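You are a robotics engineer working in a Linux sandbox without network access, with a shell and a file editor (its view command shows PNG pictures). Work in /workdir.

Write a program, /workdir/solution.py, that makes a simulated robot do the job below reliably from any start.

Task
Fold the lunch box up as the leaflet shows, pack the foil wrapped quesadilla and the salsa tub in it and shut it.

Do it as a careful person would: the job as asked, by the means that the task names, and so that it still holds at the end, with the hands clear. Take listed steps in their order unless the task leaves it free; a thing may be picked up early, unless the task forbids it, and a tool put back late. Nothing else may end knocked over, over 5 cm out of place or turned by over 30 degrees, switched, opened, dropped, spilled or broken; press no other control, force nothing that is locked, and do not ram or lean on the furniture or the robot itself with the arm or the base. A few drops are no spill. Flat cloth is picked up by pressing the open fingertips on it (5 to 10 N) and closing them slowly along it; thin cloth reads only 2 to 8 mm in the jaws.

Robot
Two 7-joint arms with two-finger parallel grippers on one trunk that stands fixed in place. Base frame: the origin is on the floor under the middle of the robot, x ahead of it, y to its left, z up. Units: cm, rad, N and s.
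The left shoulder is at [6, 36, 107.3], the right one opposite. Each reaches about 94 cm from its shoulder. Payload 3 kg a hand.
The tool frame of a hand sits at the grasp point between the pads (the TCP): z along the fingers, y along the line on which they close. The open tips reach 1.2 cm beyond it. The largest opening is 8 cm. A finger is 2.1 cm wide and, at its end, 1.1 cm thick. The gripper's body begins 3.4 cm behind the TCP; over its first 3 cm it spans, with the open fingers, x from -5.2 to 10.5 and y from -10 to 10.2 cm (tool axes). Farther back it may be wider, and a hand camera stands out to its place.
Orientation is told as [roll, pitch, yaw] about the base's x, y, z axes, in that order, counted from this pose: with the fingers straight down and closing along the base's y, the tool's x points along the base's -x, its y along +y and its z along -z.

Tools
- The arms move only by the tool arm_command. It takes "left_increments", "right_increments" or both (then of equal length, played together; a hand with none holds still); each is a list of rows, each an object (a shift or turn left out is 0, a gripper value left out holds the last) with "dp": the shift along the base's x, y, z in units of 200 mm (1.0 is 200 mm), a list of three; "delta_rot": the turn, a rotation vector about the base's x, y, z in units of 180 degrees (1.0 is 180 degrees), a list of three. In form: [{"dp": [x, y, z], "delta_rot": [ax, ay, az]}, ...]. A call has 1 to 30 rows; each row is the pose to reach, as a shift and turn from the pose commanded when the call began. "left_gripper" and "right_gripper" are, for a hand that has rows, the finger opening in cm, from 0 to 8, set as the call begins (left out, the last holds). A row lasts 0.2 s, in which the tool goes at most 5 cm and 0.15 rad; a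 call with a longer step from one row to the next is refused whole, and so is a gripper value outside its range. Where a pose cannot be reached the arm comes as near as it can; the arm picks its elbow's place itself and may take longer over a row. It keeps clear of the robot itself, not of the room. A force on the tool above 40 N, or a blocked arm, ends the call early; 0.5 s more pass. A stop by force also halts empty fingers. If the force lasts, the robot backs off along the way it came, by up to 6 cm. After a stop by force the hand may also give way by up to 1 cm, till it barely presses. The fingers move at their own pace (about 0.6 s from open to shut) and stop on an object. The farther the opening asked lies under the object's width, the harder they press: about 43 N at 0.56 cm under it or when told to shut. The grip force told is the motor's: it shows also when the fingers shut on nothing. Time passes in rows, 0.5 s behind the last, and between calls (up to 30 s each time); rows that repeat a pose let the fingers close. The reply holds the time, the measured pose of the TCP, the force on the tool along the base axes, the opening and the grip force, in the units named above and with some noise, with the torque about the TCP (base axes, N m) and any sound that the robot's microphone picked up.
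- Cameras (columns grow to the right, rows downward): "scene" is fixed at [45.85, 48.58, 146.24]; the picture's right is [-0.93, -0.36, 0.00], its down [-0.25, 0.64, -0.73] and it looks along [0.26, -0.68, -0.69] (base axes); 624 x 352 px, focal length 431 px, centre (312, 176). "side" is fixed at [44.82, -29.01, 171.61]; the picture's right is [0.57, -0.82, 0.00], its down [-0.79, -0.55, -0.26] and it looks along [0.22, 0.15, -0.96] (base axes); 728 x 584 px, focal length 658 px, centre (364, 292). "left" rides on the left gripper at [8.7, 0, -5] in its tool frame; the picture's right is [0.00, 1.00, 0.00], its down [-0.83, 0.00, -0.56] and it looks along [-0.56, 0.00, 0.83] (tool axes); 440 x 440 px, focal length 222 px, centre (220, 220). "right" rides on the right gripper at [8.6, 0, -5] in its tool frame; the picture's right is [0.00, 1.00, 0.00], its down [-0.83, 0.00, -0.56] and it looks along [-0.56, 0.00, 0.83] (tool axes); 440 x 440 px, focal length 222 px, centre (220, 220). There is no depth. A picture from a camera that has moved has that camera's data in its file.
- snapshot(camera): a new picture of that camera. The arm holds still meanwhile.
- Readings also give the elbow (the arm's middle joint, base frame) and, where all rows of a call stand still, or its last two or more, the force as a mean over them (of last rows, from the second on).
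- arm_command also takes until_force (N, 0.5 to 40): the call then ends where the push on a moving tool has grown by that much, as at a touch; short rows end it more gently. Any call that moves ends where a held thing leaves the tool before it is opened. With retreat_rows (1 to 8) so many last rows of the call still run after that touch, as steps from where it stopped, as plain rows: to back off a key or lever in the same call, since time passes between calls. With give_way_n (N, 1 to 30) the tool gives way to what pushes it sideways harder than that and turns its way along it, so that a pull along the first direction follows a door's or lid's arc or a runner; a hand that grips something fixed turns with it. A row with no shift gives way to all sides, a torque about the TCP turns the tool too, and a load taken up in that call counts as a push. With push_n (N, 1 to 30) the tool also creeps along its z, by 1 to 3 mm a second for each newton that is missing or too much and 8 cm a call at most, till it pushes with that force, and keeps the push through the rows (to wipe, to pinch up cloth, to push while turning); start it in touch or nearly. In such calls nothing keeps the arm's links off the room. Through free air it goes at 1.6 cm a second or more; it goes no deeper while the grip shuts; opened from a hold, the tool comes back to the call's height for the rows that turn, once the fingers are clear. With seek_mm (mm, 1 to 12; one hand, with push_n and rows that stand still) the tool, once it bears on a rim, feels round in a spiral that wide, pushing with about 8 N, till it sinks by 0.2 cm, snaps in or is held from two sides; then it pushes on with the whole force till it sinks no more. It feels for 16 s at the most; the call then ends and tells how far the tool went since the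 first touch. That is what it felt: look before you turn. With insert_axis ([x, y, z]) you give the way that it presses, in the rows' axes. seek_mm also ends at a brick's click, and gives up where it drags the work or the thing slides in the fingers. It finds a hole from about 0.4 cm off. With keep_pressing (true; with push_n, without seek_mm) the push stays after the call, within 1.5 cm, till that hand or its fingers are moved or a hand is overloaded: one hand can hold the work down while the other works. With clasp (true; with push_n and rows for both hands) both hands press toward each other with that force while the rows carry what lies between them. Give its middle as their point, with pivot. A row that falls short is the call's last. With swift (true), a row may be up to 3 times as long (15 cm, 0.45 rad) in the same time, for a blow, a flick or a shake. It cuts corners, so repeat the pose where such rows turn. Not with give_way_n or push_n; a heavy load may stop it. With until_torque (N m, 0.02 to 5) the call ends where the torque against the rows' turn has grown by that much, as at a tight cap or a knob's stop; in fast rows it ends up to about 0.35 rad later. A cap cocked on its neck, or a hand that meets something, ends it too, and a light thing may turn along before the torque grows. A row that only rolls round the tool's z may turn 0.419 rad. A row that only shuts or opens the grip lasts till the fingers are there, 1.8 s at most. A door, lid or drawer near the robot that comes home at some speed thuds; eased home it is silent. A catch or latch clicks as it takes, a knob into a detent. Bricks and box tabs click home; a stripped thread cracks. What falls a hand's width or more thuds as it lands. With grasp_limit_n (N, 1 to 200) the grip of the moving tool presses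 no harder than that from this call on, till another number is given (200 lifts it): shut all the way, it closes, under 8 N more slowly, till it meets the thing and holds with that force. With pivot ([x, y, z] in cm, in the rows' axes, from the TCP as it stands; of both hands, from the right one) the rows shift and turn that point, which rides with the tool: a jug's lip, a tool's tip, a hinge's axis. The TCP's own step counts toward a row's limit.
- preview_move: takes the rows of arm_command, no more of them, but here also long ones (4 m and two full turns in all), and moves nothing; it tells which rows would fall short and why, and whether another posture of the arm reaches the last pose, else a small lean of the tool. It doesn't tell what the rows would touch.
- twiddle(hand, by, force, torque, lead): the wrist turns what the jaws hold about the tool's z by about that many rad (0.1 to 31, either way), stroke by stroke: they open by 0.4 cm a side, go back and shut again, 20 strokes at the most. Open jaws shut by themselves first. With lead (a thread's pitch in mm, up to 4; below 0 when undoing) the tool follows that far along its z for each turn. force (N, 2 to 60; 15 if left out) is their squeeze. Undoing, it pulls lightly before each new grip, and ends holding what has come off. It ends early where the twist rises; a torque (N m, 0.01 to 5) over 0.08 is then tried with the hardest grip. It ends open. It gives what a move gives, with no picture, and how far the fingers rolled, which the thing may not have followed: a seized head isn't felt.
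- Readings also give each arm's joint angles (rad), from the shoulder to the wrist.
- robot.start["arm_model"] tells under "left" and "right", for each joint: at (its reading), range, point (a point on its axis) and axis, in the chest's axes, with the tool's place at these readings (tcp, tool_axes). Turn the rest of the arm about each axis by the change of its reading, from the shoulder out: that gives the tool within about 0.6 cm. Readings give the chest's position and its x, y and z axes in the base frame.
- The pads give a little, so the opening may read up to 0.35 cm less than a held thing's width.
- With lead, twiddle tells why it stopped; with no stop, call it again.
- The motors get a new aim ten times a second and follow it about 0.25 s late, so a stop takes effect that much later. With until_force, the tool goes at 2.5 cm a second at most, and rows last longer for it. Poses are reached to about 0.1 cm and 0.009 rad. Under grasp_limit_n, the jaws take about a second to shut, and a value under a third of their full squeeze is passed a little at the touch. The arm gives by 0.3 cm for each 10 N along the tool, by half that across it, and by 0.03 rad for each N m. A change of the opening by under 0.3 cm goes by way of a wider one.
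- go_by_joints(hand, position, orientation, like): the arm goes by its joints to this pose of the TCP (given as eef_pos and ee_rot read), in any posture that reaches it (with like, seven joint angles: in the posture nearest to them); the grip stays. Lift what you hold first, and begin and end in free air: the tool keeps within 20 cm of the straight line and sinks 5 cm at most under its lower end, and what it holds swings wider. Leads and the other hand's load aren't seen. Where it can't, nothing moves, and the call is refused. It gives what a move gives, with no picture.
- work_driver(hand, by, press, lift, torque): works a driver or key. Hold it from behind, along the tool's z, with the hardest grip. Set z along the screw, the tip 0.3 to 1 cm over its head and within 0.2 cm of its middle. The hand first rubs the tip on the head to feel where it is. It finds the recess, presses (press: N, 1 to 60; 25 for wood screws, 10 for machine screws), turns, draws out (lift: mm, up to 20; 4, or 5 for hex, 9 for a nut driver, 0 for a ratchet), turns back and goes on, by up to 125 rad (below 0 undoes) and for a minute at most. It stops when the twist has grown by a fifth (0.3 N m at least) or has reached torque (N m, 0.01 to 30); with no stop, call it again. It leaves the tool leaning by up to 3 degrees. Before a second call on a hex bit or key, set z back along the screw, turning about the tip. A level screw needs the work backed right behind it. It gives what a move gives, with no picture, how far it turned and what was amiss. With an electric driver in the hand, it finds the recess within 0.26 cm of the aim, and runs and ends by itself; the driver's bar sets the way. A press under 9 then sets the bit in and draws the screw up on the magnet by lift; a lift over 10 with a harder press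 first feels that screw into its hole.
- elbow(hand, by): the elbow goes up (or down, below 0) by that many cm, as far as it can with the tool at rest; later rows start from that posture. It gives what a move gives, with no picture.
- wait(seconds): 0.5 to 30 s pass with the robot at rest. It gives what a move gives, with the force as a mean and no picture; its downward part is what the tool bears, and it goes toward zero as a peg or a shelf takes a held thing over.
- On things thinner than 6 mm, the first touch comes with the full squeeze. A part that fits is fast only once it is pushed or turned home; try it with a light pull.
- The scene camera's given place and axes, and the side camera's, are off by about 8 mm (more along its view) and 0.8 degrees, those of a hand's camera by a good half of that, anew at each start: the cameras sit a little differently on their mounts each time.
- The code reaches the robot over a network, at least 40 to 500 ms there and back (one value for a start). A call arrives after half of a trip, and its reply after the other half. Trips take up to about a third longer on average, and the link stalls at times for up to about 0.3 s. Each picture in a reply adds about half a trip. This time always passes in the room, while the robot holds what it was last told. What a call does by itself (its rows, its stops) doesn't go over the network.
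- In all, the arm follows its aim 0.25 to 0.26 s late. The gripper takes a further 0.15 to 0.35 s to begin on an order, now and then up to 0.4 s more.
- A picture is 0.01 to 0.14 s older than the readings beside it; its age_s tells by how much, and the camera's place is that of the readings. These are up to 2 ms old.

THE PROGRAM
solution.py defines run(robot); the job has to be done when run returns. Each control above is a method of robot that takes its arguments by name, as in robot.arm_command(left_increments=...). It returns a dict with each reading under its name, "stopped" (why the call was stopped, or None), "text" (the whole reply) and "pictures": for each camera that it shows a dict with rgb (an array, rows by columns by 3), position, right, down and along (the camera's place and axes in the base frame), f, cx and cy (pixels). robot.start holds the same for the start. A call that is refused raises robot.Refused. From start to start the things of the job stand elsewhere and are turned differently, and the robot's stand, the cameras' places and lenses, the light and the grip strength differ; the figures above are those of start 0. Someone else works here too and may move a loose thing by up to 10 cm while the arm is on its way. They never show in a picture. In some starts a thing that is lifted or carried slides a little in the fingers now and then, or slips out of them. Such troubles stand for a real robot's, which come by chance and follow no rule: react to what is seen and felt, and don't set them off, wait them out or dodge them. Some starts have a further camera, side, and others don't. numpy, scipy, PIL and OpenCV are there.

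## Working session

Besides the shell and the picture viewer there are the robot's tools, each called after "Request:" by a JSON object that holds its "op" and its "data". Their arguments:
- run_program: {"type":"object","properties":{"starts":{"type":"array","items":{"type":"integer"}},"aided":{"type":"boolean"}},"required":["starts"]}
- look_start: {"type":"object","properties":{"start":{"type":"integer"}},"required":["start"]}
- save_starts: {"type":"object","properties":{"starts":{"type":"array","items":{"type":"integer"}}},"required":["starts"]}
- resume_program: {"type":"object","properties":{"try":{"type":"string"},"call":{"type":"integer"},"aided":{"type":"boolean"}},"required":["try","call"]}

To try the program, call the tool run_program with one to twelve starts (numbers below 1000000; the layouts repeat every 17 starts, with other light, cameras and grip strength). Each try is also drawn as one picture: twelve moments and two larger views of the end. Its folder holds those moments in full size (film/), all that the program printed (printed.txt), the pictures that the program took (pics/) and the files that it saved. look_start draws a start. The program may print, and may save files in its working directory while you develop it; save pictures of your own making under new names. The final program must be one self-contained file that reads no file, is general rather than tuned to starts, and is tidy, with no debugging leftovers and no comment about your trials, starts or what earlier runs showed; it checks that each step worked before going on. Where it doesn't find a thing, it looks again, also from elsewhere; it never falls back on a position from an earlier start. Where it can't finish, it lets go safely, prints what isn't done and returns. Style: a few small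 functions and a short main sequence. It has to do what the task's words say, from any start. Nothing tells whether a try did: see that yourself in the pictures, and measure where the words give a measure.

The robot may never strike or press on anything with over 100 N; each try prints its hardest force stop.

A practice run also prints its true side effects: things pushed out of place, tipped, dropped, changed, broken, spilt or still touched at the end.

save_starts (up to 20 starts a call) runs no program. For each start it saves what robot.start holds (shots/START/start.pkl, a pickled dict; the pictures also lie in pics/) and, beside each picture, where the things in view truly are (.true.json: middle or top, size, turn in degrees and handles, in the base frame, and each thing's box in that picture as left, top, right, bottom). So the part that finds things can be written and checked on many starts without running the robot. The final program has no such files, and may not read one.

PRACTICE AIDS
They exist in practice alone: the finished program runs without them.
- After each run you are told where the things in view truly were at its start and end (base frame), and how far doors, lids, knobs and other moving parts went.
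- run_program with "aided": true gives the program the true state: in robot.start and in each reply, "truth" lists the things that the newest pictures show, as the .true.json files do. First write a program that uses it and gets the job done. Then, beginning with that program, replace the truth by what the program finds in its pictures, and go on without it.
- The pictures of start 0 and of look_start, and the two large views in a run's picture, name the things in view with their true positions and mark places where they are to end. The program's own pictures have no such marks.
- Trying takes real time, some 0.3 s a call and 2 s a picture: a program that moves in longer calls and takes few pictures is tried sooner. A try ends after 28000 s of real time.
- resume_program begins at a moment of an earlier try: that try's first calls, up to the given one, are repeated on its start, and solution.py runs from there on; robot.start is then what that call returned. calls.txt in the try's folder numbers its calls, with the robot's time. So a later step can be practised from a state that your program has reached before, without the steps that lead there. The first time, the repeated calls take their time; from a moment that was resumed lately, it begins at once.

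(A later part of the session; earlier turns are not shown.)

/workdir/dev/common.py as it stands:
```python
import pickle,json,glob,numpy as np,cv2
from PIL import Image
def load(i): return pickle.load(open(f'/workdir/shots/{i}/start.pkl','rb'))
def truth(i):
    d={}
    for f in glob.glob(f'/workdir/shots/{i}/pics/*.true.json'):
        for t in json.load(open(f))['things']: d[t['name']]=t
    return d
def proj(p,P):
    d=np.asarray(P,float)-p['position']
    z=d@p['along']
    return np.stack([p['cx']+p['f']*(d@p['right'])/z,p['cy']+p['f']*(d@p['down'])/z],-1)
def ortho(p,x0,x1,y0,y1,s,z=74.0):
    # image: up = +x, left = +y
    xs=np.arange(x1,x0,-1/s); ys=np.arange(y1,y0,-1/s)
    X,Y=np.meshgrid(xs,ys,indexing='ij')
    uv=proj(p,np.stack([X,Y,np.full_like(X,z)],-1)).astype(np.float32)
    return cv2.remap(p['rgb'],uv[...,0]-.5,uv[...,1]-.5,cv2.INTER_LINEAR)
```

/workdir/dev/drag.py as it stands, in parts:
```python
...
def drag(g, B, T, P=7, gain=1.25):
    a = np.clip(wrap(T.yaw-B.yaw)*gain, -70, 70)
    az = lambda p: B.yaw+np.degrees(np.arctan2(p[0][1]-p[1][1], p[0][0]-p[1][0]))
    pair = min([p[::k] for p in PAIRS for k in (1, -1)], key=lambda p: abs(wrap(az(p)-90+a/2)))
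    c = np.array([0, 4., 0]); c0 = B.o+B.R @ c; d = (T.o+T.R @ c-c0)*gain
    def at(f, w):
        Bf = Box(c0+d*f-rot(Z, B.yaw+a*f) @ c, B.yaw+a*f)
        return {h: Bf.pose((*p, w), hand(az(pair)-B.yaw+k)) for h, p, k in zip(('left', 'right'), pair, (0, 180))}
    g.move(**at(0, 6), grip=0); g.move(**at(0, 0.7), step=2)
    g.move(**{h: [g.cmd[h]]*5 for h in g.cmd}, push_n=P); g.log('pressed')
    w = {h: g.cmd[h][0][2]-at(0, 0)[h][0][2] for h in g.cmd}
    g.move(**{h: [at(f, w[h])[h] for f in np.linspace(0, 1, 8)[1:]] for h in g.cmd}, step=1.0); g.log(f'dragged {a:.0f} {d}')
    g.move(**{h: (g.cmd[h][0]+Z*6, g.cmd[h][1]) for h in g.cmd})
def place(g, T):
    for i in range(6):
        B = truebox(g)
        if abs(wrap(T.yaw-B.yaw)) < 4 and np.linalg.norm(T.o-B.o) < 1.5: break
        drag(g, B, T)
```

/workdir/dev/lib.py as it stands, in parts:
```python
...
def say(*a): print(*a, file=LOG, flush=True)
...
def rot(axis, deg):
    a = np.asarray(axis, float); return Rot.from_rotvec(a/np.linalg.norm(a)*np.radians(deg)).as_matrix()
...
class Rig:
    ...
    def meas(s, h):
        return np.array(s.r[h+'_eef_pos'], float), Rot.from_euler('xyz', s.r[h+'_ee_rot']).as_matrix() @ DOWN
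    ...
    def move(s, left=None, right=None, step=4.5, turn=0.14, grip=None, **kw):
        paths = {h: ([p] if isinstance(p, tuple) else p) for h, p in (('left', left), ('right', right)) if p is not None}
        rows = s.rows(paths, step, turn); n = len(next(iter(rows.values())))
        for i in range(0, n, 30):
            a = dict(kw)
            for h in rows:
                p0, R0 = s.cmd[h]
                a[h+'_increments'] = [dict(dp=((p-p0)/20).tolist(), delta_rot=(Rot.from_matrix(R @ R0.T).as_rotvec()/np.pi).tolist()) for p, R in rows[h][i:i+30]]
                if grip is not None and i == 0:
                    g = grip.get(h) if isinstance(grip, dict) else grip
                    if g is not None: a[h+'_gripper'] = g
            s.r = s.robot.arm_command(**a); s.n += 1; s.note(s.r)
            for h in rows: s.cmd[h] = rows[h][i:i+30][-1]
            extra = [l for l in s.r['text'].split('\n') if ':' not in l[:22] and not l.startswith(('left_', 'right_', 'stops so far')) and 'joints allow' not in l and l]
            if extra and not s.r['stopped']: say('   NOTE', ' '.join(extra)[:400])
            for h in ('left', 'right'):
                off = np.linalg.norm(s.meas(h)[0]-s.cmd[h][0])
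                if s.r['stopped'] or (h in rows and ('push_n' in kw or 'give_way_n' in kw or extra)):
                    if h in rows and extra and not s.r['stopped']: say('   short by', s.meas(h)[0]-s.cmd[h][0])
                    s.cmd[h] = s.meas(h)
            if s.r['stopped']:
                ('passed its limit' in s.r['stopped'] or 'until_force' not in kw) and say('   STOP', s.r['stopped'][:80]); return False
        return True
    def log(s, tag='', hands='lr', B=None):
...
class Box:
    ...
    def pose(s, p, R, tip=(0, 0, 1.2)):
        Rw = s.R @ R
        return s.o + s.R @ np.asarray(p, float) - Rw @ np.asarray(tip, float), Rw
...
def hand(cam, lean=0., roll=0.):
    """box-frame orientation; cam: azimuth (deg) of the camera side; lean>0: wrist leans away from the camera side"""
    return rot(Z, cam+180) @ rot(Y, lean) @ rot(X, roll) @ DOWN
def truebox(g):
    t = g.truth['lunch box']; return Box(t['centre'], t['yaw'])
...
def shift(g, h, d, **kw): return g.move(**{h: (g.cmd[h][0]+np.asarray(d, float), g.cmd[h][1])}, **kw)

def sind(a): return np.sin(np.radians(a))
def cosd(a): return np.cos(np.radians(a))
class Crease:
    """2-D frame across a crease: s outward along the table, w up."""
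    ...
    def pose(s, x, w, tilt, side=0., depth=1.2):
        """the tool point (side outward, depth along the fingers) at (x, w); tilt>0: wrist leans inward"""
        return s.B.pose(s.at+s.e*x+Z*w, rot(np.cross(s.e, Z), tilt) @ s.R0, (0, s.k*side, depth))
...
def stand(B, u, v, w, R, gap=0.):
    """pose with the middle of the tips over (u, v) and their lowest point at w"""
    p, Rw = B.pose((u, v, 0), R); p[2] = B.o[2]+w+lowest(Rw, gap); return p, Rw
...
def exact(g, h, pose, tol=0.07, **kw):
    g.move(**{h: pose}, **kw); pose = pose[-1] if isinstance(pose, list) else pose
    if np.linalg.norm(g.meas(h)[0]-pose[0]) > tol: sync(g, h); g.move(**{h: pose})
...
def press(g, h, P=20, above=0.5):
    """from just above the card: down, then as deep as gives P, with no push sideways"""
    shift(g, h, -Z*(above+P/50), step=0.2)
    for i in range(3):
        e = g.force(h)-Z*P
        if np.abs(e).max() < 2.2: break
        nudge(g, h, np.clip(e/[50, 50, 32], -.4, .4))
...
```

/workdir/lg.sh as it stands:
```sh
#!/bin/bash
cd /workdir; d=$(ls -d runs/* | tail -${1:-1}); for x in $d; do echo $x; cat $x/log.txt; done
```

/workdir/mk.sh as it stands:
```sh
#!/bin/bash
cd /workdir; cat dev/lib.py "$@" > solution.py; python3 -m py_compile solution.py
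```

View /workdir/runs/036_start14/film.png

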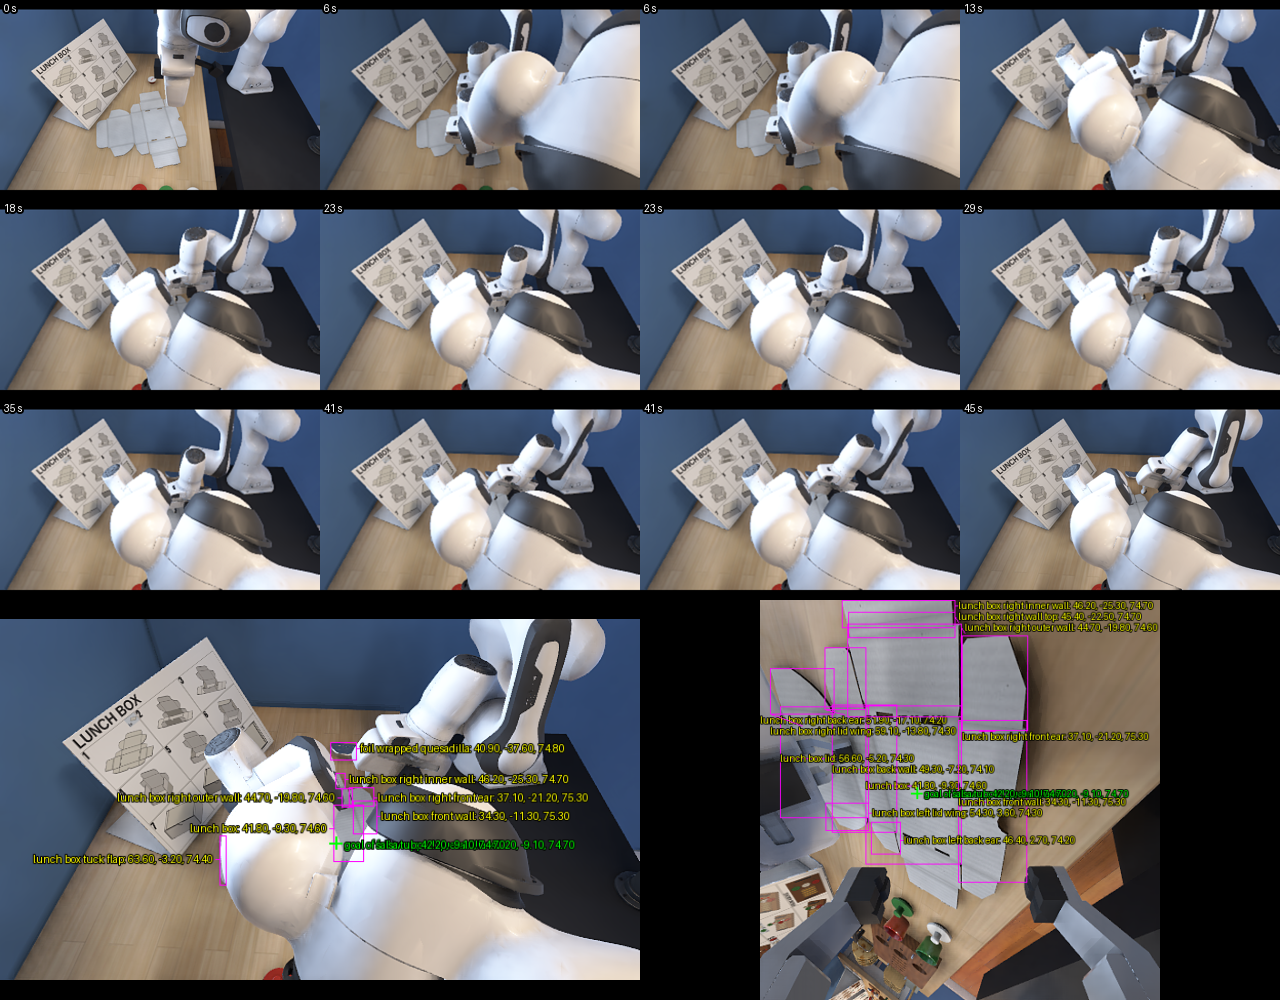

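```bash
cd /workdir
cat > dev/s1.py <<'E'
def pad_path(C, L, gap, steps):
    """steps: (flap angle, outward roll, overlap, bite)"""
    out = []
    for a, ro, o, bite in steps:
        r = L-bite
        if a < 90-ro: x, w = r*cosd(a)+.15*sind(a)-o*sind(ro), .15+r*sind(a)-.15*cosd(a)-o*cosd(ro)
        else: x, w = (r-o)*cosd(a)+.15*sind(a), .15+(r-o)*sind(a)-.15*cosd(a)
        out.append(C.pose(x, w, -ro, gap/2))
    return out
def crack(g, C, L, hold, gapH, top, ro=26, G=4.5):
    B = C.B; H = hand(0)
    g.move(right=stand(B, *hold, 4, H), left=C.pose(L+1.5, 4, -ro, G/2), grip={'left': G, 'right': gapH})
    exact(g, 'right', stand(B, *hold, 0.8, H))
    exact(g, 'left', pad_path(C, L, G, [(0, ro, 1.2, -1.5), (0, ro, 1.2, -.6), (0, ro, 1.2, .3)]), step=0.5)
    press(g, 'right', 26); g.log('held', B=B)
    for st in ((3, 7, 12), (18, 25, 32), np.linspace(39, top, 4)):
        g.move(left=pad_path(C, L, G, [(a, ro, 1.2, .3+min(a/12, 1)*.15) for a in st]), step=1.0); g.log(f'up {st[-1]}', B=B)
def run(robot):
    g = Rig(robot); place(g, Box((32.2, -9), -90)); g.log('placed')
    B = truebox(g); C = Crease(B, (-5.5, 5.27), (0, -1), 180)
    crack(g, C, 15.47, (5.5, 12), 8, 55)
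    g.move(left=pad_path(C, 15.47, 4.5, [(a, 26, 1.2, 0) for a in (45, 35, 25, 18)]+[(18, 26, 1.2, -2)])); g.log('down', B=B)
    shift(g, 'right', Z*9); g.log('free', B=B)
    B = truebox(g); C = Crease(B, (-5.5, -5.27), (0, -1), 180)
    crack(g, C, 4.93, (5.5, 1.3), 5, 55)
    g.move(left=pad_path(C, 4.93, 4.5, [(55, 26, 2.5, 0)]))
    g.move(left=pad_path(C, 4.93, .3, [(64, 26, 2.5, 0)]), grip=0, step=0.5); g.log('gripped', B=B)
    shift(g, 'right', Z*12-Y*8); g.log('free', B=B)
    g.move(left=pad_path(C, 4.93, .3, [(a, 90-a, 2, 0) for a in range(70, 121, 5)])); g.log('swung', B=B)
E
./mk.sh dev/drag.py dev/s1.py
```

```text
(no output)
```

Request:
{"op": "run_program", "data": {"starts": [14], "aided": true}}

```text
start 14: the program ran to its end; ended at 61 s after 34 calls; force stops 0; side effects: lunch front is still touched; picture: runs/038_start14/film.png
truly, at the start (base frame, cm): lunch box middle [46.8, -7.0, 74.1], turned -74.0 degrees; foil wrapped quesadilla middle [40.9, -37.6, 74.8], turned -6.0 degrees; lunch box inside top [47.2, -6.9, 74.3], turned -74.0 degrees; salsa tub middle [51.3, -33.1, 75.0], turned -116.0 degrees; lunch box left wall top middle [43.0, 6.3, 74.1], turned to 0.0 degrees (shut 90.0, open 0.0); lunch box left outer wall middle [43.8, 3.5, 74.1], turned to -0.0 degrees (shut 90.0, open 0.0); lunch box left inner wall middle [42.2, 9.0, 74.1], turned to 0.0 degrees (shut 90.0, open 0.0); lunch box left front ear middle [36.6, 0.8, 74.1], turned to -0.0 degrees (shut 90.0, open 0.0); lunch box right inner wall middle [51.4, -22.9, 74.1], turned to 0.0 degrees (shut 90.0, open 0.0); lunch box left back ear middle [51.3, 5.0, 74.1], turned to 0.0 degrees (shut 90.0, open 0.0); lunch box right wall top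 middle [50.7, -20.2, 74.1], turned to 0.0 degrees (shut 90.0, open 0.0); lunch box right front ear middle [42.3, -19.0, 74.1], turned to -0.0 degrees (shut 90.0, open 0.0); lunch box front wall middle [39.4, -9.1, 74.1], turned to 0.0 degrees (shut 90.0, open 0.0); green lid middle [41.8, 21.2, 75.2], turned 90.0 degrees; lunch box right outer wall middle [49.9, -17.4, 74.1], turned to -0.0 degrees (shut 90.0, open 0.0); lunch box back wall middle [54.3, -4.8, 74.1], turned to -0.0 degrees (shut 90.0, open 0.0)
truly, at the end (base frame, cm): lunch box middle [31.5, -9.5, 74.3], turned -91.0 degrees; foil wrapped quesadilla middle [40.9, -37.6, 74.8], turned -6.0 degrees; lunch box inside top [31.9, -9.5, 74.4], turned -91.0 degrees; salsa tub middle [51.3, -33.1, 75.0], turned -116.0 degrees; lunch box front wall middle [27.5, -9.5, 76.5], turned to 119.1 degrees (shut 90.0, open 0.0); lunch box left front ear middle [27.6, 0.8, 76.2], turned to 0.1 degrees (shut 90.0, open 0.0); lunch box left outer wall middle [31.6, 1.4, 74.2], turned to 1.1 degrees (shut 90.0, open 0.0); lunch box left wall top middle [31.7, 4.3, 74.2], turned to 0.5 degrees (shut 90.0, open 0.0); lunch box right front ear middle [27.4, -19.7, 76.5], turned to 0.1 degrees (shut 90.0, open 0.0); lunch box right wall top middle [31.4, -23.3, 74.5], turned to 0.6 degrees (shut 90.0, open 0.0); lunch box right inner wall middle [31.4, -26.1, 74.6], turned to -0.0 degrees (shut 90.0, open 0.0); lunch box left back ear middle [39.2, 0.7, 74.9], turned to 0.1 degrees (shut 90.0, open 0.0); lunch box back wall middle [39.2, -9.6, 75.1], turned to 19.0 degrees (shut 90.0, open 0.0); lunch box left inner wall middle [31.7, 7.1, 74.2], turned to -0.0 degrees (shut 90.0, open 0.0); lunch box right outer wall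 middle [31.4, -20.4, 74.4], turned to 0.6 degrees (shut 90.0, open 0.0); lunch box right back ear middle [39.0, -19.9, 75.2], turned to 0.2 degrees (shut 90.0, open 0.0)
truly, parts that move: lunch box left wall top turns from 90 (shut) to 0 (open) degrees: 0 at the start, 0 to 0.5 on the way, 0.5 at the end; lunch box left outer wall turns from 90 (shut) to 0 (open) degrees: -0 at the start, -0 to 1.1 on the way, 1.1 at the end; lunch box left inner wall turns from 90 (shut) to 0 (open) degrees: 0 at the start, 0 to 0 on the way, -0 at the end; lunch box left front ear turns from 90 (shut) to 0 (open) degrees: -0 at the start, -0 to 0.1 on the way, 0.1 at the end; lunch box right inner wall turns from 90 (shut) to 0 (open) degrees: 0 at the start, 0 to 0 on the way, -0 at the end; lunch box left back ear turns from 90 (shut) to 0 (open) degrees: 0 at the start, 0 to 0.1 on the way, 0.1 at the end; lunch box right wall top turns from 90 (shut) to 0 (open) degrees: 0 at the start, 0 to 0.6 on the way, 0.6 at the end; lunch box right front ear turns from 90 (shut) to 0 (open) degrees: -0 at the start, -0 to 0.1 on the way, 0.1 at the end
```

```bash
cd /workdir; ./lg.sh
```

```text
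runs/038_start14
[3] pressed: l[43.72 3.49 75.49] F[-1.5 1.9 5.7] g0.00 r[49.98 -17.48 75.50] F[-2.5 -1.1 7.1] g0.00 |  @46.8,-7.0,-74
[4] dragged -20 [-18.06  -3.88   0.  ]: l[29.41 1.51 75.49] F[2.7 3.0 10.0] g0.00 r[27.82 -20.43 75.50] F[3.2 -3.0 6.5] g0.00 | RWT=1 @31.3,-9.6,-91
[5] placed: l[29.28 1.49 81.18] F[0.4 -0.3 0.3] g0.00 e[-0.09 0.01 -0.31] 0.4d r[27.61 -20.37 81.27] F[0.1 0.1 0.0] g0.00 e[-0.22 0.10 -0.23] 0.4d | RWT=1 @31.2,-9.7,-91
   NOTE left hand out of reach, approached as far as the arm can: row 10 (row 10: the arm would meet the robot's body; short by 0.5 cm and 0.0 rad)
   short by [-1.91  0.11  0.73]
   NOTE left hand out of reach, approached as far as the arm can: row 1 (row 1: the arm would meet the robot's body; short by 2.0 cm and 0.0 rad)
   short by [-1.79  0.12  0.72]
[14] held: l[-5.60 -9.70 1.72] F[0.4 -0.1 -0.1] g4.52 r[5.50 11.97 1.46] F[-0.0 -3.1 25.9] g7.98 e[-0.10 0.10 0.87] 0.2d | RWT=1 @31.2,-9.7,-91
[15] up 12: l[-5.52 -8.04 4.01] F[-3.4 -11.6 1.0] g4.66 e[-0.02 -0.61 -0.10] 0.7d r[5.56 12.16 1.47] F[1.2 4.3 24.7] g7.98 e[-0.05 0.29 0.88] 0.8d | BW=8 FW=3 ROW=1 RWT=1 @31.5,-9.6,-91 tilt8
[16] up 32: l[-5.34 -5.84 9.06] F[0.7 -3.7 0.8] g4.56 e[0.16 -0.32 0.09] 0.3d r[5.56 12.17 1.48] F[0.2 4.1 25.1] g7.98 e[-0.05 0.30 0.89] 0.9d | BW=29 FW=6 LOW=1 ROW=2 RWT=1 @32.1,-9.6,-91 tilt29
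[17] up 55.0: l[-5.50 -1.64 13.31] F[-0.8 -0.7 -0.7] g4.55 e[-0.00 -0.19 -0.04] 0.4d r[5.56 12.17 1.48] F[0.7 4.1 24.4] g7.98 e[-0.05 0.30 0.89] 0.9d | BW=52 FW=5 LOW=1 ROW=2 RWT=1 @33.5,-9.6,-91 tilt52
[18] down: l[-5.59 -9.49 6.49] F[0.0 -0.1 -0.3] g4.53 e[-0.09 -0.12 0.10] 0.5d r[5.55 12.15 1.47] F[1.0 3.7 24.7] g7.98 e[-0.06 0.28 0.88] 0.6d | BW=19 FW=1 LOW=1 ROW=2 RWT=1 @31.7,-9.6,-91 tilt19
   NOTE right hand out of reach, approached as far as the arm can: row 2 (row 2: joint 5, 6 at its end (1 is at the shoulder); short by 1.4 cm and 0.017 rad)
   short by [-0.28 -0.16 -1.41]
[19] free: l[-5.55 -9.48 6.53] F[-0.6 0.1 0.4] g4.53 e[-0.05 -0.11 0.14] 0.4d r[5.77 11.59 8.18] F[-0.3 1.0 0.0] g7.99 | BW=19 FW=1 LOW=1 ROW=1 RWT=1 @31.3,-9.7,-91 tilt3
   NOTE left hand out of reach, approached as far as the arm can: row 11 (row 11: the arm would meet the robot's body; short by 0.8 cm and 0.0 rad)
   short by [-2.01 -0.07  0.73]
   NOTE left hand out of reach, approached as far as the arm can: row 1 (row 1: the arm would meet the robot's body; short by 2.1 cm and 0.0 rad)
   short by [-2.   -0.07  0.74]
[27] held: l[-5.41 -9.90 1.74] F[0.6 0.1 -0.6] g4.53 r[5.46 1.37 1.44] F[0.1 -1.7 25.7] g4.98 e[-0.15 0.15 0.83] 0.2d | BW=19 FW=1 LOW=1 ROW=1 RWT=1 @31.3,-9.7,-91
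   NOTE left hand out of reach, approached as far as the arm can: row 1 (row 1: the arm would meet the robot's body; short by 0.6 cm and 0.0 rad)
   short by [-2.16 -0.02 -0.21]
[28] up 12: l[-5.44 -9.82 1.71] F[-0.8 0.5 0.1] g4.53 r[5.46 1.37 1.44] F[0.2 -1.7 26.1] g4.98 e[-0.15 0.15 0.83] 0.2d | BW=19 FW=1 LOW=1 ROW=1 RWT=1 @31.3,-9.7,-91
[29] up 32: l[-5.55 -7.60 3.32] F[-4.6 -12.2 -1.0] g4.69 e[-0.05 -0.47 -0.06] 1.0d r[5.50 1.62 1.48] F[0.6 6.0 26.9] g4.95 e[-0.10 0.40 0.88] 1.0d | BW=19 FW=17 ROW=1 RWT=1 @31.8,-9.8,-94
[30] up 55.0: l[-5.38 -6.03 4.74] F[-1.2 -6.5 0.2] g4.59 e[0.12 -0.09 0.02] 0.5d r[5.49 1.64 1.48] F[0.6 5.8 26.7] g4.95 e[-0.12 0.42 0.88] 1.2d | BW=19 FW=46 ROW=1 RWT=1 @31.9,-9.8,-94
[32] gripped: l[-5.31 -6.59 3.68] F[2.9 5.0 4.2] g0.28 e[0.19 0.27 0.27] 1.6d r[5.45 1.56 1.47] F[-0.7 4.4 27.0] g4.95 e[-0.15 0.34 0.86] 0.3d | BW=19 FW=61 ROW=1 RWT=1 @31.7,-9.7,-93
[33] free: l[-5.31 -6.74 3.73] F[0.1 2.9 6.7] g0.23 e[0.19 0.12 0.32] 0.9d r[13.98 1.29 12.64] F[-0.6 0.1 0.8] g4.98 e[0.37 -0.07 0.03] 0.3d | BW=19 FW=62 LOW=1 ROW=1 RWT=1 @31.6,-9.6,-92 tilt1
[34] swung: l[-5.26 -3.08 3.77] F[-0.0 0.9 1.6] g0.25 e[0.24 0.12 0.04] 0.2d r[14.05 1.34 12.62] F[0.2 -0.7 0.3] g4.98 e[0.44 -0.02 0.02] 0.1d | BW=19 FW=119 LOW=1 ROW=1 RWT=1 @31.5,-9.5,-91 tilt1
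```

```bash
cd /workdir
python3 - <<'E'
import sys; sys.path.insert(0,'dev')
from common import *
E={0:39,1:39,2:29,3:34,4:41,5:39,6:30,7:25,8:29,9:30,10:36,11:39,12:29,13:39,14:25,15:39,16:25}
names=set()
for i in range(17):
    t=truth(i); names|=set(t)
    print(i,E[i],[ (n,{k:v for k,v in t[n].items() if k in('centre','size','yaw','tilt','top')}) for n in t if 'leaf' in n or 'card' in n or 'instr' in n])
print(names)
E
cat runs/038_start14/calls.txt | tail -5
```

```text
0 39 []
1 39 []
2 29 []
3 34 []
4 41 []
5 39 []
6 30 []
7 25 [('lunch box leaflet', {'centre': [75.2, -2.0, 87.3], 'size': [42.0, 19.3, 26.5], 'yaw': -74.0, 'tilt': 0})]
8 29 []
9 30 [('lunch box leaflet', {'centre': [82.4, -6.4, 87.3], 'size': [42.0, 19.3, 26.5], 'yaw': -85.0, 'tilt': 0})]
10 36 []
11 39 []
12 29 [('lunch box leaflet', {'centre': [81.3, -2.9, 87.3], 'size': [42.0, 19.3, 26.5], 'yaw': -76.0, 'tilt': 0})]
13 39 []
14 25 []
15 39 []
16 25 [('lunch box leaflet', {'centre': [78.6, -10.5, 87.3], 'size': [42.0, 19.3, 26.5], 'yaw': -92.0, 'tilt': 0})]
{'lunch box left lid wing', 'lunch box', 'lunch box left outer wall', 'lunch box tuck flap', 'sour cream cup', 'lunch box left inner wall', 'white lid', 'lunch box inside', 'lunch box left back ear', 'lunch box back wall', 'green lid', 'salsa tub', 'lunch box right outer wall', 'lunch box leaflet', 'lunch box right back ear', 'lunch box lid', 'lunch box right inner wall', 'lunch box front wall', 'lunch box right wall top', 'foil wrapped quesadilla', 'lunch box left front ear', 'lunch box left wall top', 'lunch box right front ear', 'red lid', 'lunch box right lid wing'}
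30 53.7 s arm_command
31 54.6 s arm_command
32 56.3 s arm_command
33 57.8 s arm_command
34 60.8 s arm_command
```

View /workdir/shots/14/pics/000_scene.png

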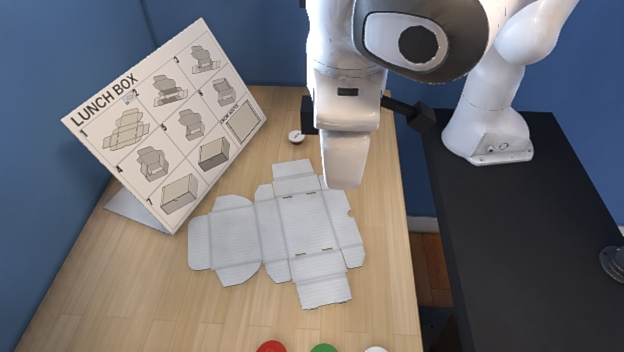

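```bash
cd /workdir; python3 - <<'E'
s=open('dev/lib.py').read()
s=s.replace("""say('   short by', s.meas(h)[0]-s.cmd[h][0])""","""say('   short by', s.meas(h)[0]-s.cmd[h][0], 'q', np.array(s.r[h+'_joint angles']))""")
open('dev/lib.py','w').write(s)
s=open('dev/s1.py').read()
s=s[:s.index('def run(robot)')]
s=s.replace("def crack(g, C, L, hold, gapH, top, ro=26, G=4.5):","def crack(g, C, L, hold, gapH, top, ro=20, G=6):")
s+='''def raise_walls(g):
    B = truebox(g); C = Crease(B, (-5.5, 5.27), (0, -1), 180)
    crack(g, C, 15.47, (5.5, 12), 8, 58)
    g.move(left=pad_path(C, 15.47, 6, [(a, 20, 1.2, 0) for a in (45, 35, 25, 18)]+[(18, 20, 1.2, -2)])); g.log('down', B=B)
    shift(g, 'right', Z*6); g.log('free', B=B)
    B = truebox(g); C = Crease(B, (-5.5, -5.27), (0, -1), 180)
    crack(g, C, 4.93, (5.5, 1.3), 5, 52)
    g.move(left=pad_path(C, 4.93, 4, [(55, 26, 2.5, 0)]), grip=4, step=0.5)
    g.move(left=pad_path(C, 4.93, .3, [(64, 26, 2.5, 0)]), grip=0, step=0.5); g.log('gripped', B=B)
    shift(g, 'right', Z*8-Y*10+X*6); g.log('free', B=B)
    g.move(left=pad_path(C, 4.93, .3, [(a, 90-a, 2, 0) for a in list(range(70, 121, 5))+[90, 72]])); g.log('swung', B=B)
def carry(g, h, d):
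    p, R = g.cmd[h]; g.move(**{h: [(p+Z*.3, R), (p+d+Z*.3, R), (p+d, R)]}, step=2.5)
def let_go(g, h, up=6, gap=2.5):
    g.move(**{h: [g.cmd[h]]*2}, grip=gap); shift(g, h, -g.cmd[h][1][:, 2]*up)
def pin(g, h, B, u, P=20):
    H = hand(0 if u > 0 else 180, -8)
    g.move(**{h: stand(B, u, 0, 8, H)}, grip=6); exact(g, h, stand(B, u, 0, .8, H)); press(g, h, P)
def tip_arc(B, v0, k, u, steps, H):
    """closed fingertips over the crease at v0 whose flap lies toward k; steps: (angle, radius)"""
    return [B.pose((u, v0+k*(r*cosd(a)+.15*sind(a)), .15+r*sind(a)-.15*cosd(a)), H, (-k*np.sign(H[1, 0]), 0, 1.2)) for a, r in steps]
'''
open('dev/s1.py','w').write(s)
E
cat > dev/e12.py <<'E'
def run(robot):
    g = Rig(robot); place(g, Box((32.2, -9), -90)); g.log('placed')
    raise_walls(g); carry(g, 'left', X*7); let_go(g, 'left'); g.log('carried')
    B = truebox(g); pin(g, 'left', B, -17); g.log('pinned', B=B)
    H = hand(270, 5)
    g.move(right=[B.pose((10, 22, 16), H), B.pose((2, 26.5, 14), H)], grip=0)
    g.move(right=[B.pose((2, 26.5, 3), H)]+tip_arc(B, 5.27, 1, 2, [(a, 19.7*cosd(a)) for a in (15,)], H)[:0]+[B.pose((2, 5.27+19.7*cosd(a), 19.7*sind(a)-2), H, (1*-np.sign(H[1, 0]), 0, 1.2)) for a in range(15, 91, 5)], step=2.5); g.log('lid 90', B=B)
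    g.move(right=tip_arc(B, 5.27, 1, 2, [(a, np.interp(a, (115, 150), (17.7, 13))) for a in range(95, 156, 5)], H), step=2.5); g.log('lid 155', B=B)
    g.move(right=tip_arc(B, 5.27, 1, 2, [(159, 13)], H), step=.5); g.log('lid 159', B=B)
    g.move(right=tip_arc(B, 5.27, 1, 2, [(a, np.interp(a, (115, 150), (17.7, 13))) for a in range(150, 79, -5)]+[(80, 23)], H), step=3); g.log('lid free', B=B)
    H = hand(270, 0)
    g.move(right=[B.pose((2, -6, 24), H), B.pose((4, -10, 8), H)]+tip_arc(B, -5.27, -1, 4, [(30, 4.5), (45, 4), (60, 3.6)]+[(a, 3.6) for a in range(70, 151, 10)], H), step=2); g.log('front 150', B=B)
    exact(g, 'right', tip_arc(B, -5.27, -1, 4, [(158, 3.6)], H)); g.log('front 158', B=B)
    g.move(right=tip_arc(B, -5.27, -1, 4, [(a, 3.6) for a in range(150, 69, -10)]+[(70, 8)], H), step=1.5); g.log('front free', B=B)
E
./mk.sh dev/drag.py dev/s1.py dev/e12.py
```

```text
(no output)
```

Request:
{"op": "run_program", "data": {"starts": [14], "aided": true}}

```text
start 14: the program ran to its end; ended at 101 s after 52 calls; force stops 4, the hardest at 45 N; side effects: lunch left inner is still touched; picture: runs/039_start14/film.png
truly, at the start (base frame, cm): lunch box middle [46.8, -7.0, 74.1], turned -74.0 degrees; foil wrapped quesadilla middle [40.9, -37.6, 74.8], turned -6.0 degrees; lunch box inside top [47.2, -6.9, 74.3], turned -74.0 degrees; salsa tub middle [51.3, -33.1, 75.0], turned -116.0 degrees; lunch box left wall top middle [43.0, 6.3, 74.1], turned to 0.0 degrees (shut 90.0, open 0.0); lunch box left outer wall middle [43.8, 3.5, 74.1], turned to -0.0 degrees (shut 90.0, open 0.0); lunch box left inner wall middle [42.2, 9.0, 74.1], turned to 0.0 degrees (shut 90.0, open 0.0); lunch box left front ear middle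 [36.6, 0.8, 74.1], turned to -0.0 degrees (shut 90.0, open 0.0); lunch box right inner wall middle [51.4, -22.9, 74.1], turned to 0.0 degrees (shut 90.0, open 0.0); lunch box left back ear middle [51.3, 5.0, 74.1], turned to 0.0 degrees (shut 90.0, open 0.0); lunch box right wall top middle [50.7, -20.2, 74.1], turned to 0.0 degrees (shut 90.0, open 0.0); lunch box right front ear middle [42.3, -19.0, 74.1], turned to -0.0 degrees (shut 90.0, open 0.0); lunch box front wall middle [39.4, -9.1, 74.1], turned to 0.0 degrees (shut 90.0, open 0.0); green lid middle [41.8, 21.2, 75.2], turned 90.0 degrees; lunch box right outer wall middle [49.9, -17.4, 74.1], turned to -0.0 degrees (shut 90.0, open 0.0); lunch box back wall middle [54.3, -4.8, 74.1], turned to -0.0 degrees (shut 90.0, open 0.0)
truly, at the end (base frame, cm): lunch box middle [44.4, -9.9, 74.2], turned -89.0 degrees; foil wrapped quesadilla middle [40.9, -37.6, 74.8], turned -6.0 degrees; lunch box inside top [44.8, -9.9, 74.3], turned -89.0 degrees; salsa tub middle [51.3, -33.1, 75.0], turned -116.0 degrees; lunch box left inner wall middle [44.1, 6.7, 74.1], turned to 0.0 degrees (shut 90.0, open 0.0); lunch box left wall top middle [44.1, 3.9, 74.1], turned to -0.0 degrees (shut 90.0, open 0.0); lunch box left outer wall middle [44.2, 1.0, 74.1], turned to -0.0 degrees (shut 90.0, open 0.0); lunch box front wall middle [38.6, -10.0, 76.6], turned to 76.6 degrees (shut 90.0, open 0.0); lunch box left front ear middle [38.2, 0.3, 76.5], turned to -4.2 degrees (shut 90.0, open 0.0); lunch box left back ear middle [50.4, 0.5, 76.4], turned to -1.3 degrees (shut 90.0, open 0.0); lunch box right front ear middle [38.6, -20.2, 76.5], turned to -4.2 degrees (shut 90.0, open 0.0); lunch box left lid wing middle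 [51.9, -0.7, 84.0], turned to 0.1 degrees (shut 90.0, open 0.0); green lid middle [41.8, 21.2, 75.2], turned 90.0 degrees; red lid middle [50.6, 21.2, 75.2], turned 90.0 degrees; lunch box right outer wall middle [44.6, -20.8, 74.2], turned to 0.0 degrees (shut 90.0, open 0.0); lunch box back wall middle [50.6, -9.8, 76.5], turned to 67.7 degrees (shut 90.0, open 0.0)
truly, parts that move: lunch box left wall top turns from 90 (shut) to 0 (open) degrees: 0 at the start, -0.3 to 1.1 on the way, -0 at the end; lunch box left outer wall turns from 90 (shut) to 0 (open) degrees: -0 at the start, -0.4 to 1.7 on the way, -0 at the end; lunch box left inner wall turns from 90 (shut) to 0 (open) degrees: 0 at the start, -0.3 to 0.4 on the way, 0 at the end; lunch box left front ear turns from 90 (shut) to 0 (open) degrees: -0 at the start, -11.3 to 0.1 on the way, -4.2 at the end; lunch box right inner wall turns from 90 (shut) to 0 (open) degrees: 0 at the start, 0 to 0 on the way, 0 at the end; lunch box left back ear turns from 90 (shut) to 0 (open) degrees: 0 at the start, -1.6 to 0.1 on the way, -1.3 at the end; lunch box right wall top turns from 90 (shut) to 0 (open) degrees: 0 at the start, 0 to 1.2 on the way, 0.8 at the end; lunch box right front ear turns from 90 (shut) to 0 (open) degrees: -0 at the start, -11.3 to 0.1 on the way, -4.2 at the end
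```

```bash
cd /workdir; ./lg.sh
```

```text
runs/039_start14
[3] pressed: l[43.74 3.48 75.49] F[-1.8 2.3 7.1] g0.00 r[49.98 -17.44 75.48] F[-2.1 -1.6 7.6] g0.00 |  @46.8,-7.0,-74
[4] dragged -20 [-18.06  -3.88   0.  ]: l[29.43 1.51 75.48] F[4.9 3.3 10.8] g0.00 r[27.79 -20.47 75.49] F[2.7 -1.2 6.5] g0.00 | LWT=1 @31.3,-9.6,-90
   STOP stopped in row 1 (right hand): the force on the tool passed its limit at 40 N (t
[5] placed: l[29.34 1.47 75.51] F[-0.1 -0.3 1.0] g0.00 r[27.68 -20.44 75.52] F[-0.7 -0.9 6.1] g1.42 | LWT=1 RWT=1 @31.3,-9.7,-90
[14] held: l[-5.46 -7.10 1.04] F[-0.5 -0.6 -0.1] g6.00 r[5.46 12.01 1.49] F[-2.3 -0.6 24.4] g7.99 e[-0.22 0.21 0.94] 0.2d | LWT=1 RWT=1 @31.7,-9.6,-91
[15] up 12: l[-5.47 -6.78 4.23] F[-0.3 -4.2 -0.5] g6.06 e[0.03 -0.15 0.08] 0.3d r[5.46 12.02 1.49] F[-1.9 -0.6 25.3] g7.99 e[-0.22 0.22 0.94] 0.2d | BW=10 FW=3 LWT=1 ROW=1 RWT=1 @31.8,-9.6,-91 tilt10
[16] up 32: l[-5.44 -5.02 9.08] F[-2.3 -2.5 0.3] g6.06 e[0.06 -0.29 0.07] 0.4d r[5.47 12.03 1.50] F[-1.3 0.5 23.7] g7.99 e[-0.21 0.23 0.95] 0.2d | BW=28 FW=5 LOW=1 LWT=1 ROW=2 RWT=1 @32.4,-9.6,-91 tilt28
[17] up 58.0: l[-5.48 -0.17 13.87] F[1.2 -3.9 0.3] g6.07 e[0.02 -0.17 0.04] 0.3d r[5.47 12.04 1.50] F[-1.4 0.5 24.1] g7.99 e[-0.21 0.24 0.95] 0.4d | BW=51 FW=12 LOW=1 LWT=1 ROW=2 RWT=1 @33.8,-9.6,-91 tilt52
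[18] down: l[-5.54 -8.58 6.60] F[0.4 0.7 -0.4] g6.03 e[-0.04 -0.01 0.17] 0.4d r[5.47 12.03 1.49] F[-1.8 1.1 23.1] g7.98 e[-0.21 0.23 0.94] 0.3d | BW=20 FW=1 LOW=1 LWT=1 ROW=2 RWT=1 @32.1,-9.6,-91 tilt20
[19] free: l[-5.51 -8.53 6.59] F[0.4 0.4 1.0] g6.03 e[-0.01 0.04 0.16] 0.3d r[5.59 11.74 6.54] F[-0.2 0.0 -0.5] g7.99 | BW=19 FW=1 LOW=1 LWT=1 ROW=1 RWT=1 @31.7,-9.6,-91 tilt9
[27] held: l[-5.48 -7.11 1.00] F[-0.6 0.4 0.4] g6.03 r[5.49 1.30 1.48] F[-0.7 -0.0 27.9] g4.94 e[-0.15 0.02 0.59] 0.3d | BW=19 FW=1 LOW=1 LWT=1 ROW=1 RWT=1 @32.0,-9.7,-91
[28] up 12: l[-5.45 -6.98 1.87] F[0.6 -3.4 -2.0] g6.05 e[0.05 -0.11 -0.09] 0.4d r[5.49 1.32 1.48] F[-0.6 -0.1 27.5] g4.94 e[-0.15 0.04 0.59] 0.2d | BW=19 FW=9 LOW=1 LWT=1 ROW=1 RWT=1 @32.1,-9.7,-92
[29] up 32: l[-5.46 -6.56 3.30] F[-1.1 -5.6 -3.4] g6.09 e[0.04 -0.23 -0.12] 0.5d r[5.49 1.33 1.48] F[-0.6 0.2 27.5] g5.01 e[-0.15 0.05 0.59] 0.3d | BW=19 FW=26 LOW=1 LWT=1 ROW=1 RWT=1 @32.1,-9.7,-92
[30] up 52.0: l[-5.47 -5.59 4.63] F[-3.1 -8.3 2.3] g6.13 e[0.03 -0.26 0.02] 0.5d r[5.50 1.35 1.48] F[0.8 0.2 27.3] g5.01 e[-0.14 0.07 0.59] 0.4d | BW=19 FW=44 LOW=1 LWT=1 ROW=1 RWT=1 @32.1,-9.7,-92
   STOP stopped in row 2 (right hand): the force on the tool passed its limit at 40 N (t
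[32] gripped: l[-5.24 -6.66 3.86] F[1.0 1.5 6.1] g0.59 e[0.26 0.20 0.45] 1.4d r[5.56 1.46 1.52] F[-0.3 2.2 2.8] g4.98 | BW=19 FW=44 LOW=1 LWT=1 RWT=1 @33.5,-9.8,-95
[33] free: l[-5.28 -6.68 3.90] F[2.1 1.0 6.7] g0.53 e[0.22 0.18 0.49] 0.8d r[15.82 7.48 9.57] F[-0.1 0.6 0.3] g4.98 e[0.37 -0.18 -0.01] 0.1d | BW=19 FW=43 LOW=2 LWT=1 RWT=1 @33.7,-9.6,-93 tilt2
   STOP stopped in row 12 (left hand): the force on the tool passed its limit at 40 N (t
[34] swung: l[-5.19 -2.50 5.18] F[0.6 -0.5 1.2] g0.23 r[15.85 7.49 9.61] F[0.6 0.3 0.1] g4.98 | BW=19 FW=113 LOW=1 LWT=1 RWT=1 @32.2,-9.2,-91 tilt2
[37] carried: l[39.05 -4.57 84.71] F[0.8 -0.7 -0.1] g2.54 e[0.11 -0.15 0.15] 0.2d r[38.93 -25.56 83.60] F[-0.6 0.4 -0.2] g4.98 | BW=19 FW=61 LOW=1 LWT=1 RWT=1 @42.2,-9.9,-96 tilt19
[42] pinned: l[-16.96 -0.02 1.59] F[-1.9 1.2 19.1] g6.04 e[0.26 0.06 0.45] 0.6d r[15.92 -1.64 9.61] F[-0.5 -0.1 -0.8] g4.98 | BW=19? FW=61? RWT=1 @41.9,-9.8,-96
[44] lid 90: l[-16.94 -0.05 1.58] F[-2.9 -0.0 19.4] g6.04 e[0.28 0.03 0.44] 0.9d r[2.11 6.48 18.73] F[0.5 1.0 -0.8] g0.02 e[0.11 0.11 -0.08] 0.2d | BW=61 FW=61? LID=37 RWT=1? TF=2 @41.7,-9.8,-96
[45] lid 155: l[-16.94 -0.05 1.58] F[-1.7 -0.2 18.7] g6.07 e[0.28 0.03 0.44] 0.8d r[2.01 -5.42 6.93] F[-0.5 0.8 0.9] g0.02 | BW=135 FW=60 LID=31 RWT=1? TF=1 @41.7,-9.8,-96
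[46] lid 159: l[-16.94 -0.05 1.58] F[-3.1 -1.3 19.1] g6.07 e[0.28 0.03 0.44] 0.8d r[2.05 -5.71 6.13] F[0.6 0.5 2.2] g0.02 | BW=136 FW=60 LBE=-2 LID=35 RWT=1? TF=1 @41.7,-9.8,-96
[47] lid free: l[-16.94 -0.05 1.59] F[-2.4 0.7 18.1] g6.07 e[0.28 0.03 0.45] 0.8d r[1.90 10.55 23.88] F[-0.9 -0.5 1.1] g0.02 | BW=71 FW=60? LBE=-1 LID=17 RWT=1? TF=1 @41.7,-9.8,-96
[49] front 150: l[-16.88 0.01 1.59] F[1.0 1.0 17.2] g6.01 e[0.33 0.09 0.45] 0.5d r[3.93 -3.31 3.83] F[1.8 -6.7 13.7] g0.02 e[-0.07 -0.08 0.55] 0.2d | BW=70 FW=140 LBE=-1 LFE=-4 LID=17 RBE=-1 RFE=-4 RWT=1 TF=1? @42.3,-9.9,-94
   STOP stopped in row 1 (right hand): the force on the tool passed its limit at 45 N (t
[51] front 158: l[-16.96 0.12 1.63] F[0.1 0.2 0.9] g6.01 r[3.92 -2.93 3.66] F[-1.2 0.2 2.5] g0.55 | BW=69 FW=137 LBE=-1 LFE=-8 LID=17? RBE=-1 RFE=-8 RWT=1 TF=1? @43.2,-9.9,-93
[52] front free: l[-16.92 0.08 1.61] F[-0.5 -0.5 3.1] g6.01 r[3.96 -9.15 8.54] F[0.6 -0.7 0.7] g0.02 e[-0.04 0.00 -0.28] 0.4d | BW=68 FW=77 LBE=-1 LFE=-4 LID=17? RBE=-1? RFE=-4 RWT=1? TF=1? @44.4,-9.9,-89
```

```bash
cd /workdir
python3 - <<'E'
s=open('dev/s1.py').read()
a=s.index('def crack'); b=s.index('def carry')
s=s[:a]+'''def wall_grip(B, u, fold, tilt=0., depth=2.2, cam=180, lean=0.):
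    """closed fingers on the front wall; the floor may be tipped up about the back crease"""
    c = np.array([u, 5.27-10.54*cosd(tilt), .15+10.54*sind(tilt)]); a = fold+tilt
    return B.pose(c+(4.93-depth)*np.array([0, -cosd(a), sind(a)]), rot(X, 90-a) @ hand(cam, lean))
def front_up(g, ro=20, G=6, L=4.93):
    B = truebox(g); C = Crease(B, (-5.5, -5.27), (0, -1), 180); H = hand(0)
    g.move(right=stand(B, 5.5, 5.3, 4, H), left=C.pose(L+1.5, 4, -ro, G/2), grip={'left': G, 'right': 8})
    exact(g, 'right', stand(B, 5.5, 5.3, 0.8, H))
    exact(g, 'left', pad_path(C, L, G, [(0, ro, 1.2, -1.5), (0, ro, 1.2, -.6), (0, ro, 1.2, .3)]), step=0.5)
    press(g, 'right', 26); g.log('held', B=B)
    g.move(left=pad_path(C, L, G, [(a, ro, np.interp(a, (25, 60), (1.2, 2.2)), np.interp(a, (0, 12, 40), (.3, .45, .1))) for a in (3, 7, 12, 18, 25, 32, 39, 46, 53, 60, 67)]), step=1.0); g.log('up', B=B)
    for gap in (4, 2, 0):
        g.move(left=pad_path(C, L, max(gap, .3), [(69, ro, 2.2, 0)]), grip=gap)
    g.log('gripped', B=B)
    shift(g, 'right', Z*1.6, step=.5); exact(g, 'right', [stand(B, 5, 13.6, 1.3, H), stand(B, 5, 13.6, .55, H)], step=2)
    g.move(left=[wall_grip(B, -5.5, 70-t*.85, t) for t in range(0, 66, 5)], step=1.5); g.log('tipped', B=B)
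    g.move(left=[wall_grip(B, -5.5, 70-t*.85, t) for t in range(60, 24, -5)], right=stand(B, 5, 13.6, .55, H), step=1.5)
    shift(g, 'right', Z*10); shift(g, 'right', -Y*12)
    g.move(left=[wall_grip(B, -5.5, 70-t*.85, t) for t in range(20, -1, -5)]+[wall_grip(B, -5.5, a, depth=1.8) for a in range(75, 126, 5)], step=1.5); g.log('swung', B=B)
    g.move(left=[wall_grip(B, -5.5, a) for a in range(120, 71, -8)])
'''+s[b:]
s+='''def lid_over(g):
    B = truebox(g); pin(g, 'left', B, -17); g.log('pinned', B=B)
    Hh = lambda a: hand(270, np.interp(a, (30, 85), (35, 5)))
    def edge(a, o, back=0):
        H = Hh(a); return B.pose(np.array([2, 5.27+back+19.7*cosd(a), .15+19.7*sind(a)])+o*H[:, 2], H, (-np.sign(H[1, 0]), 0, 1.2))
    g.move(right=[B.pose((10, 22, 18), Hh(60)), edge(15, -9, -2), edge(15, 0, 2.5), edge(15, 2.5, 1)], grip=0)
    g.move(right=[edge(a, np.interp(a, (15, 85), (3, 2))) for a in range(15, 56, 5)], step=2.5); g.log('lid 55', B=B)
    g.move(right=[edge(a, np.interp(a, (15, 85), (3, 2))) for a in range(60, 86, 5)], step=2.5); g.log('lid 85', B=B)
    rad = lambda a: np.interp(a, (115, 140), (17.7, 13)); H = Hh(90)
    g.move(right=tip_arc(B, 5.27, 1, 2, [(a, rad(a)) for a in range(90, 141, 5)], H), step=2.5); g.log('lid 140', B=B)
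    g.move(right=tip_arc(B, 5.27, 1, 2, [(145, 12)], H), step=.5); g.log('lid 145', B=B)
    g.move(right=tip_arc(B, 5.27, 1, 2, [(150, 12)], H), step=.5); g.log('lid 150', B=B)
    g.move(right=tip_arc(B, 5.27, 1, 2, [(a, rad(a)) for a in range(140, 69, -5)]+[(70, 23)], H), step=3); g.log('lid free', B=B)
'''
open('dev/s1.py','w').write(s)
s=open('dev/drag.py').read()
s=s.replace("""    g.move(**{h: (g.cmd[h][0]+Z*6, g.cmd[h][1]) for h in g.cmd})""","""    while g.meas('left')[0][2] < 78: g.move(**{h: [(g.cmd[h][0]+Z*d, g.cmd[h][1]) for d in (.2, .5, 1.5, 6)] for h in g.cmd})""")
open('dev/drag.py','w').write(s)
E
cat > dev/e12.py <<'E'
def run(robot):
    g = Rig(robot); place(g, Box((32.2, -9), -90)); g.log('placed')
    front_up(g); carry(g, 'left', X*6); let_go(g, 'left'); g.log('carried')
    lid_over(g)
E
./mk.sh dev/drag.py dev/s1.py dev/e12.py
```

```text
(no output)
```

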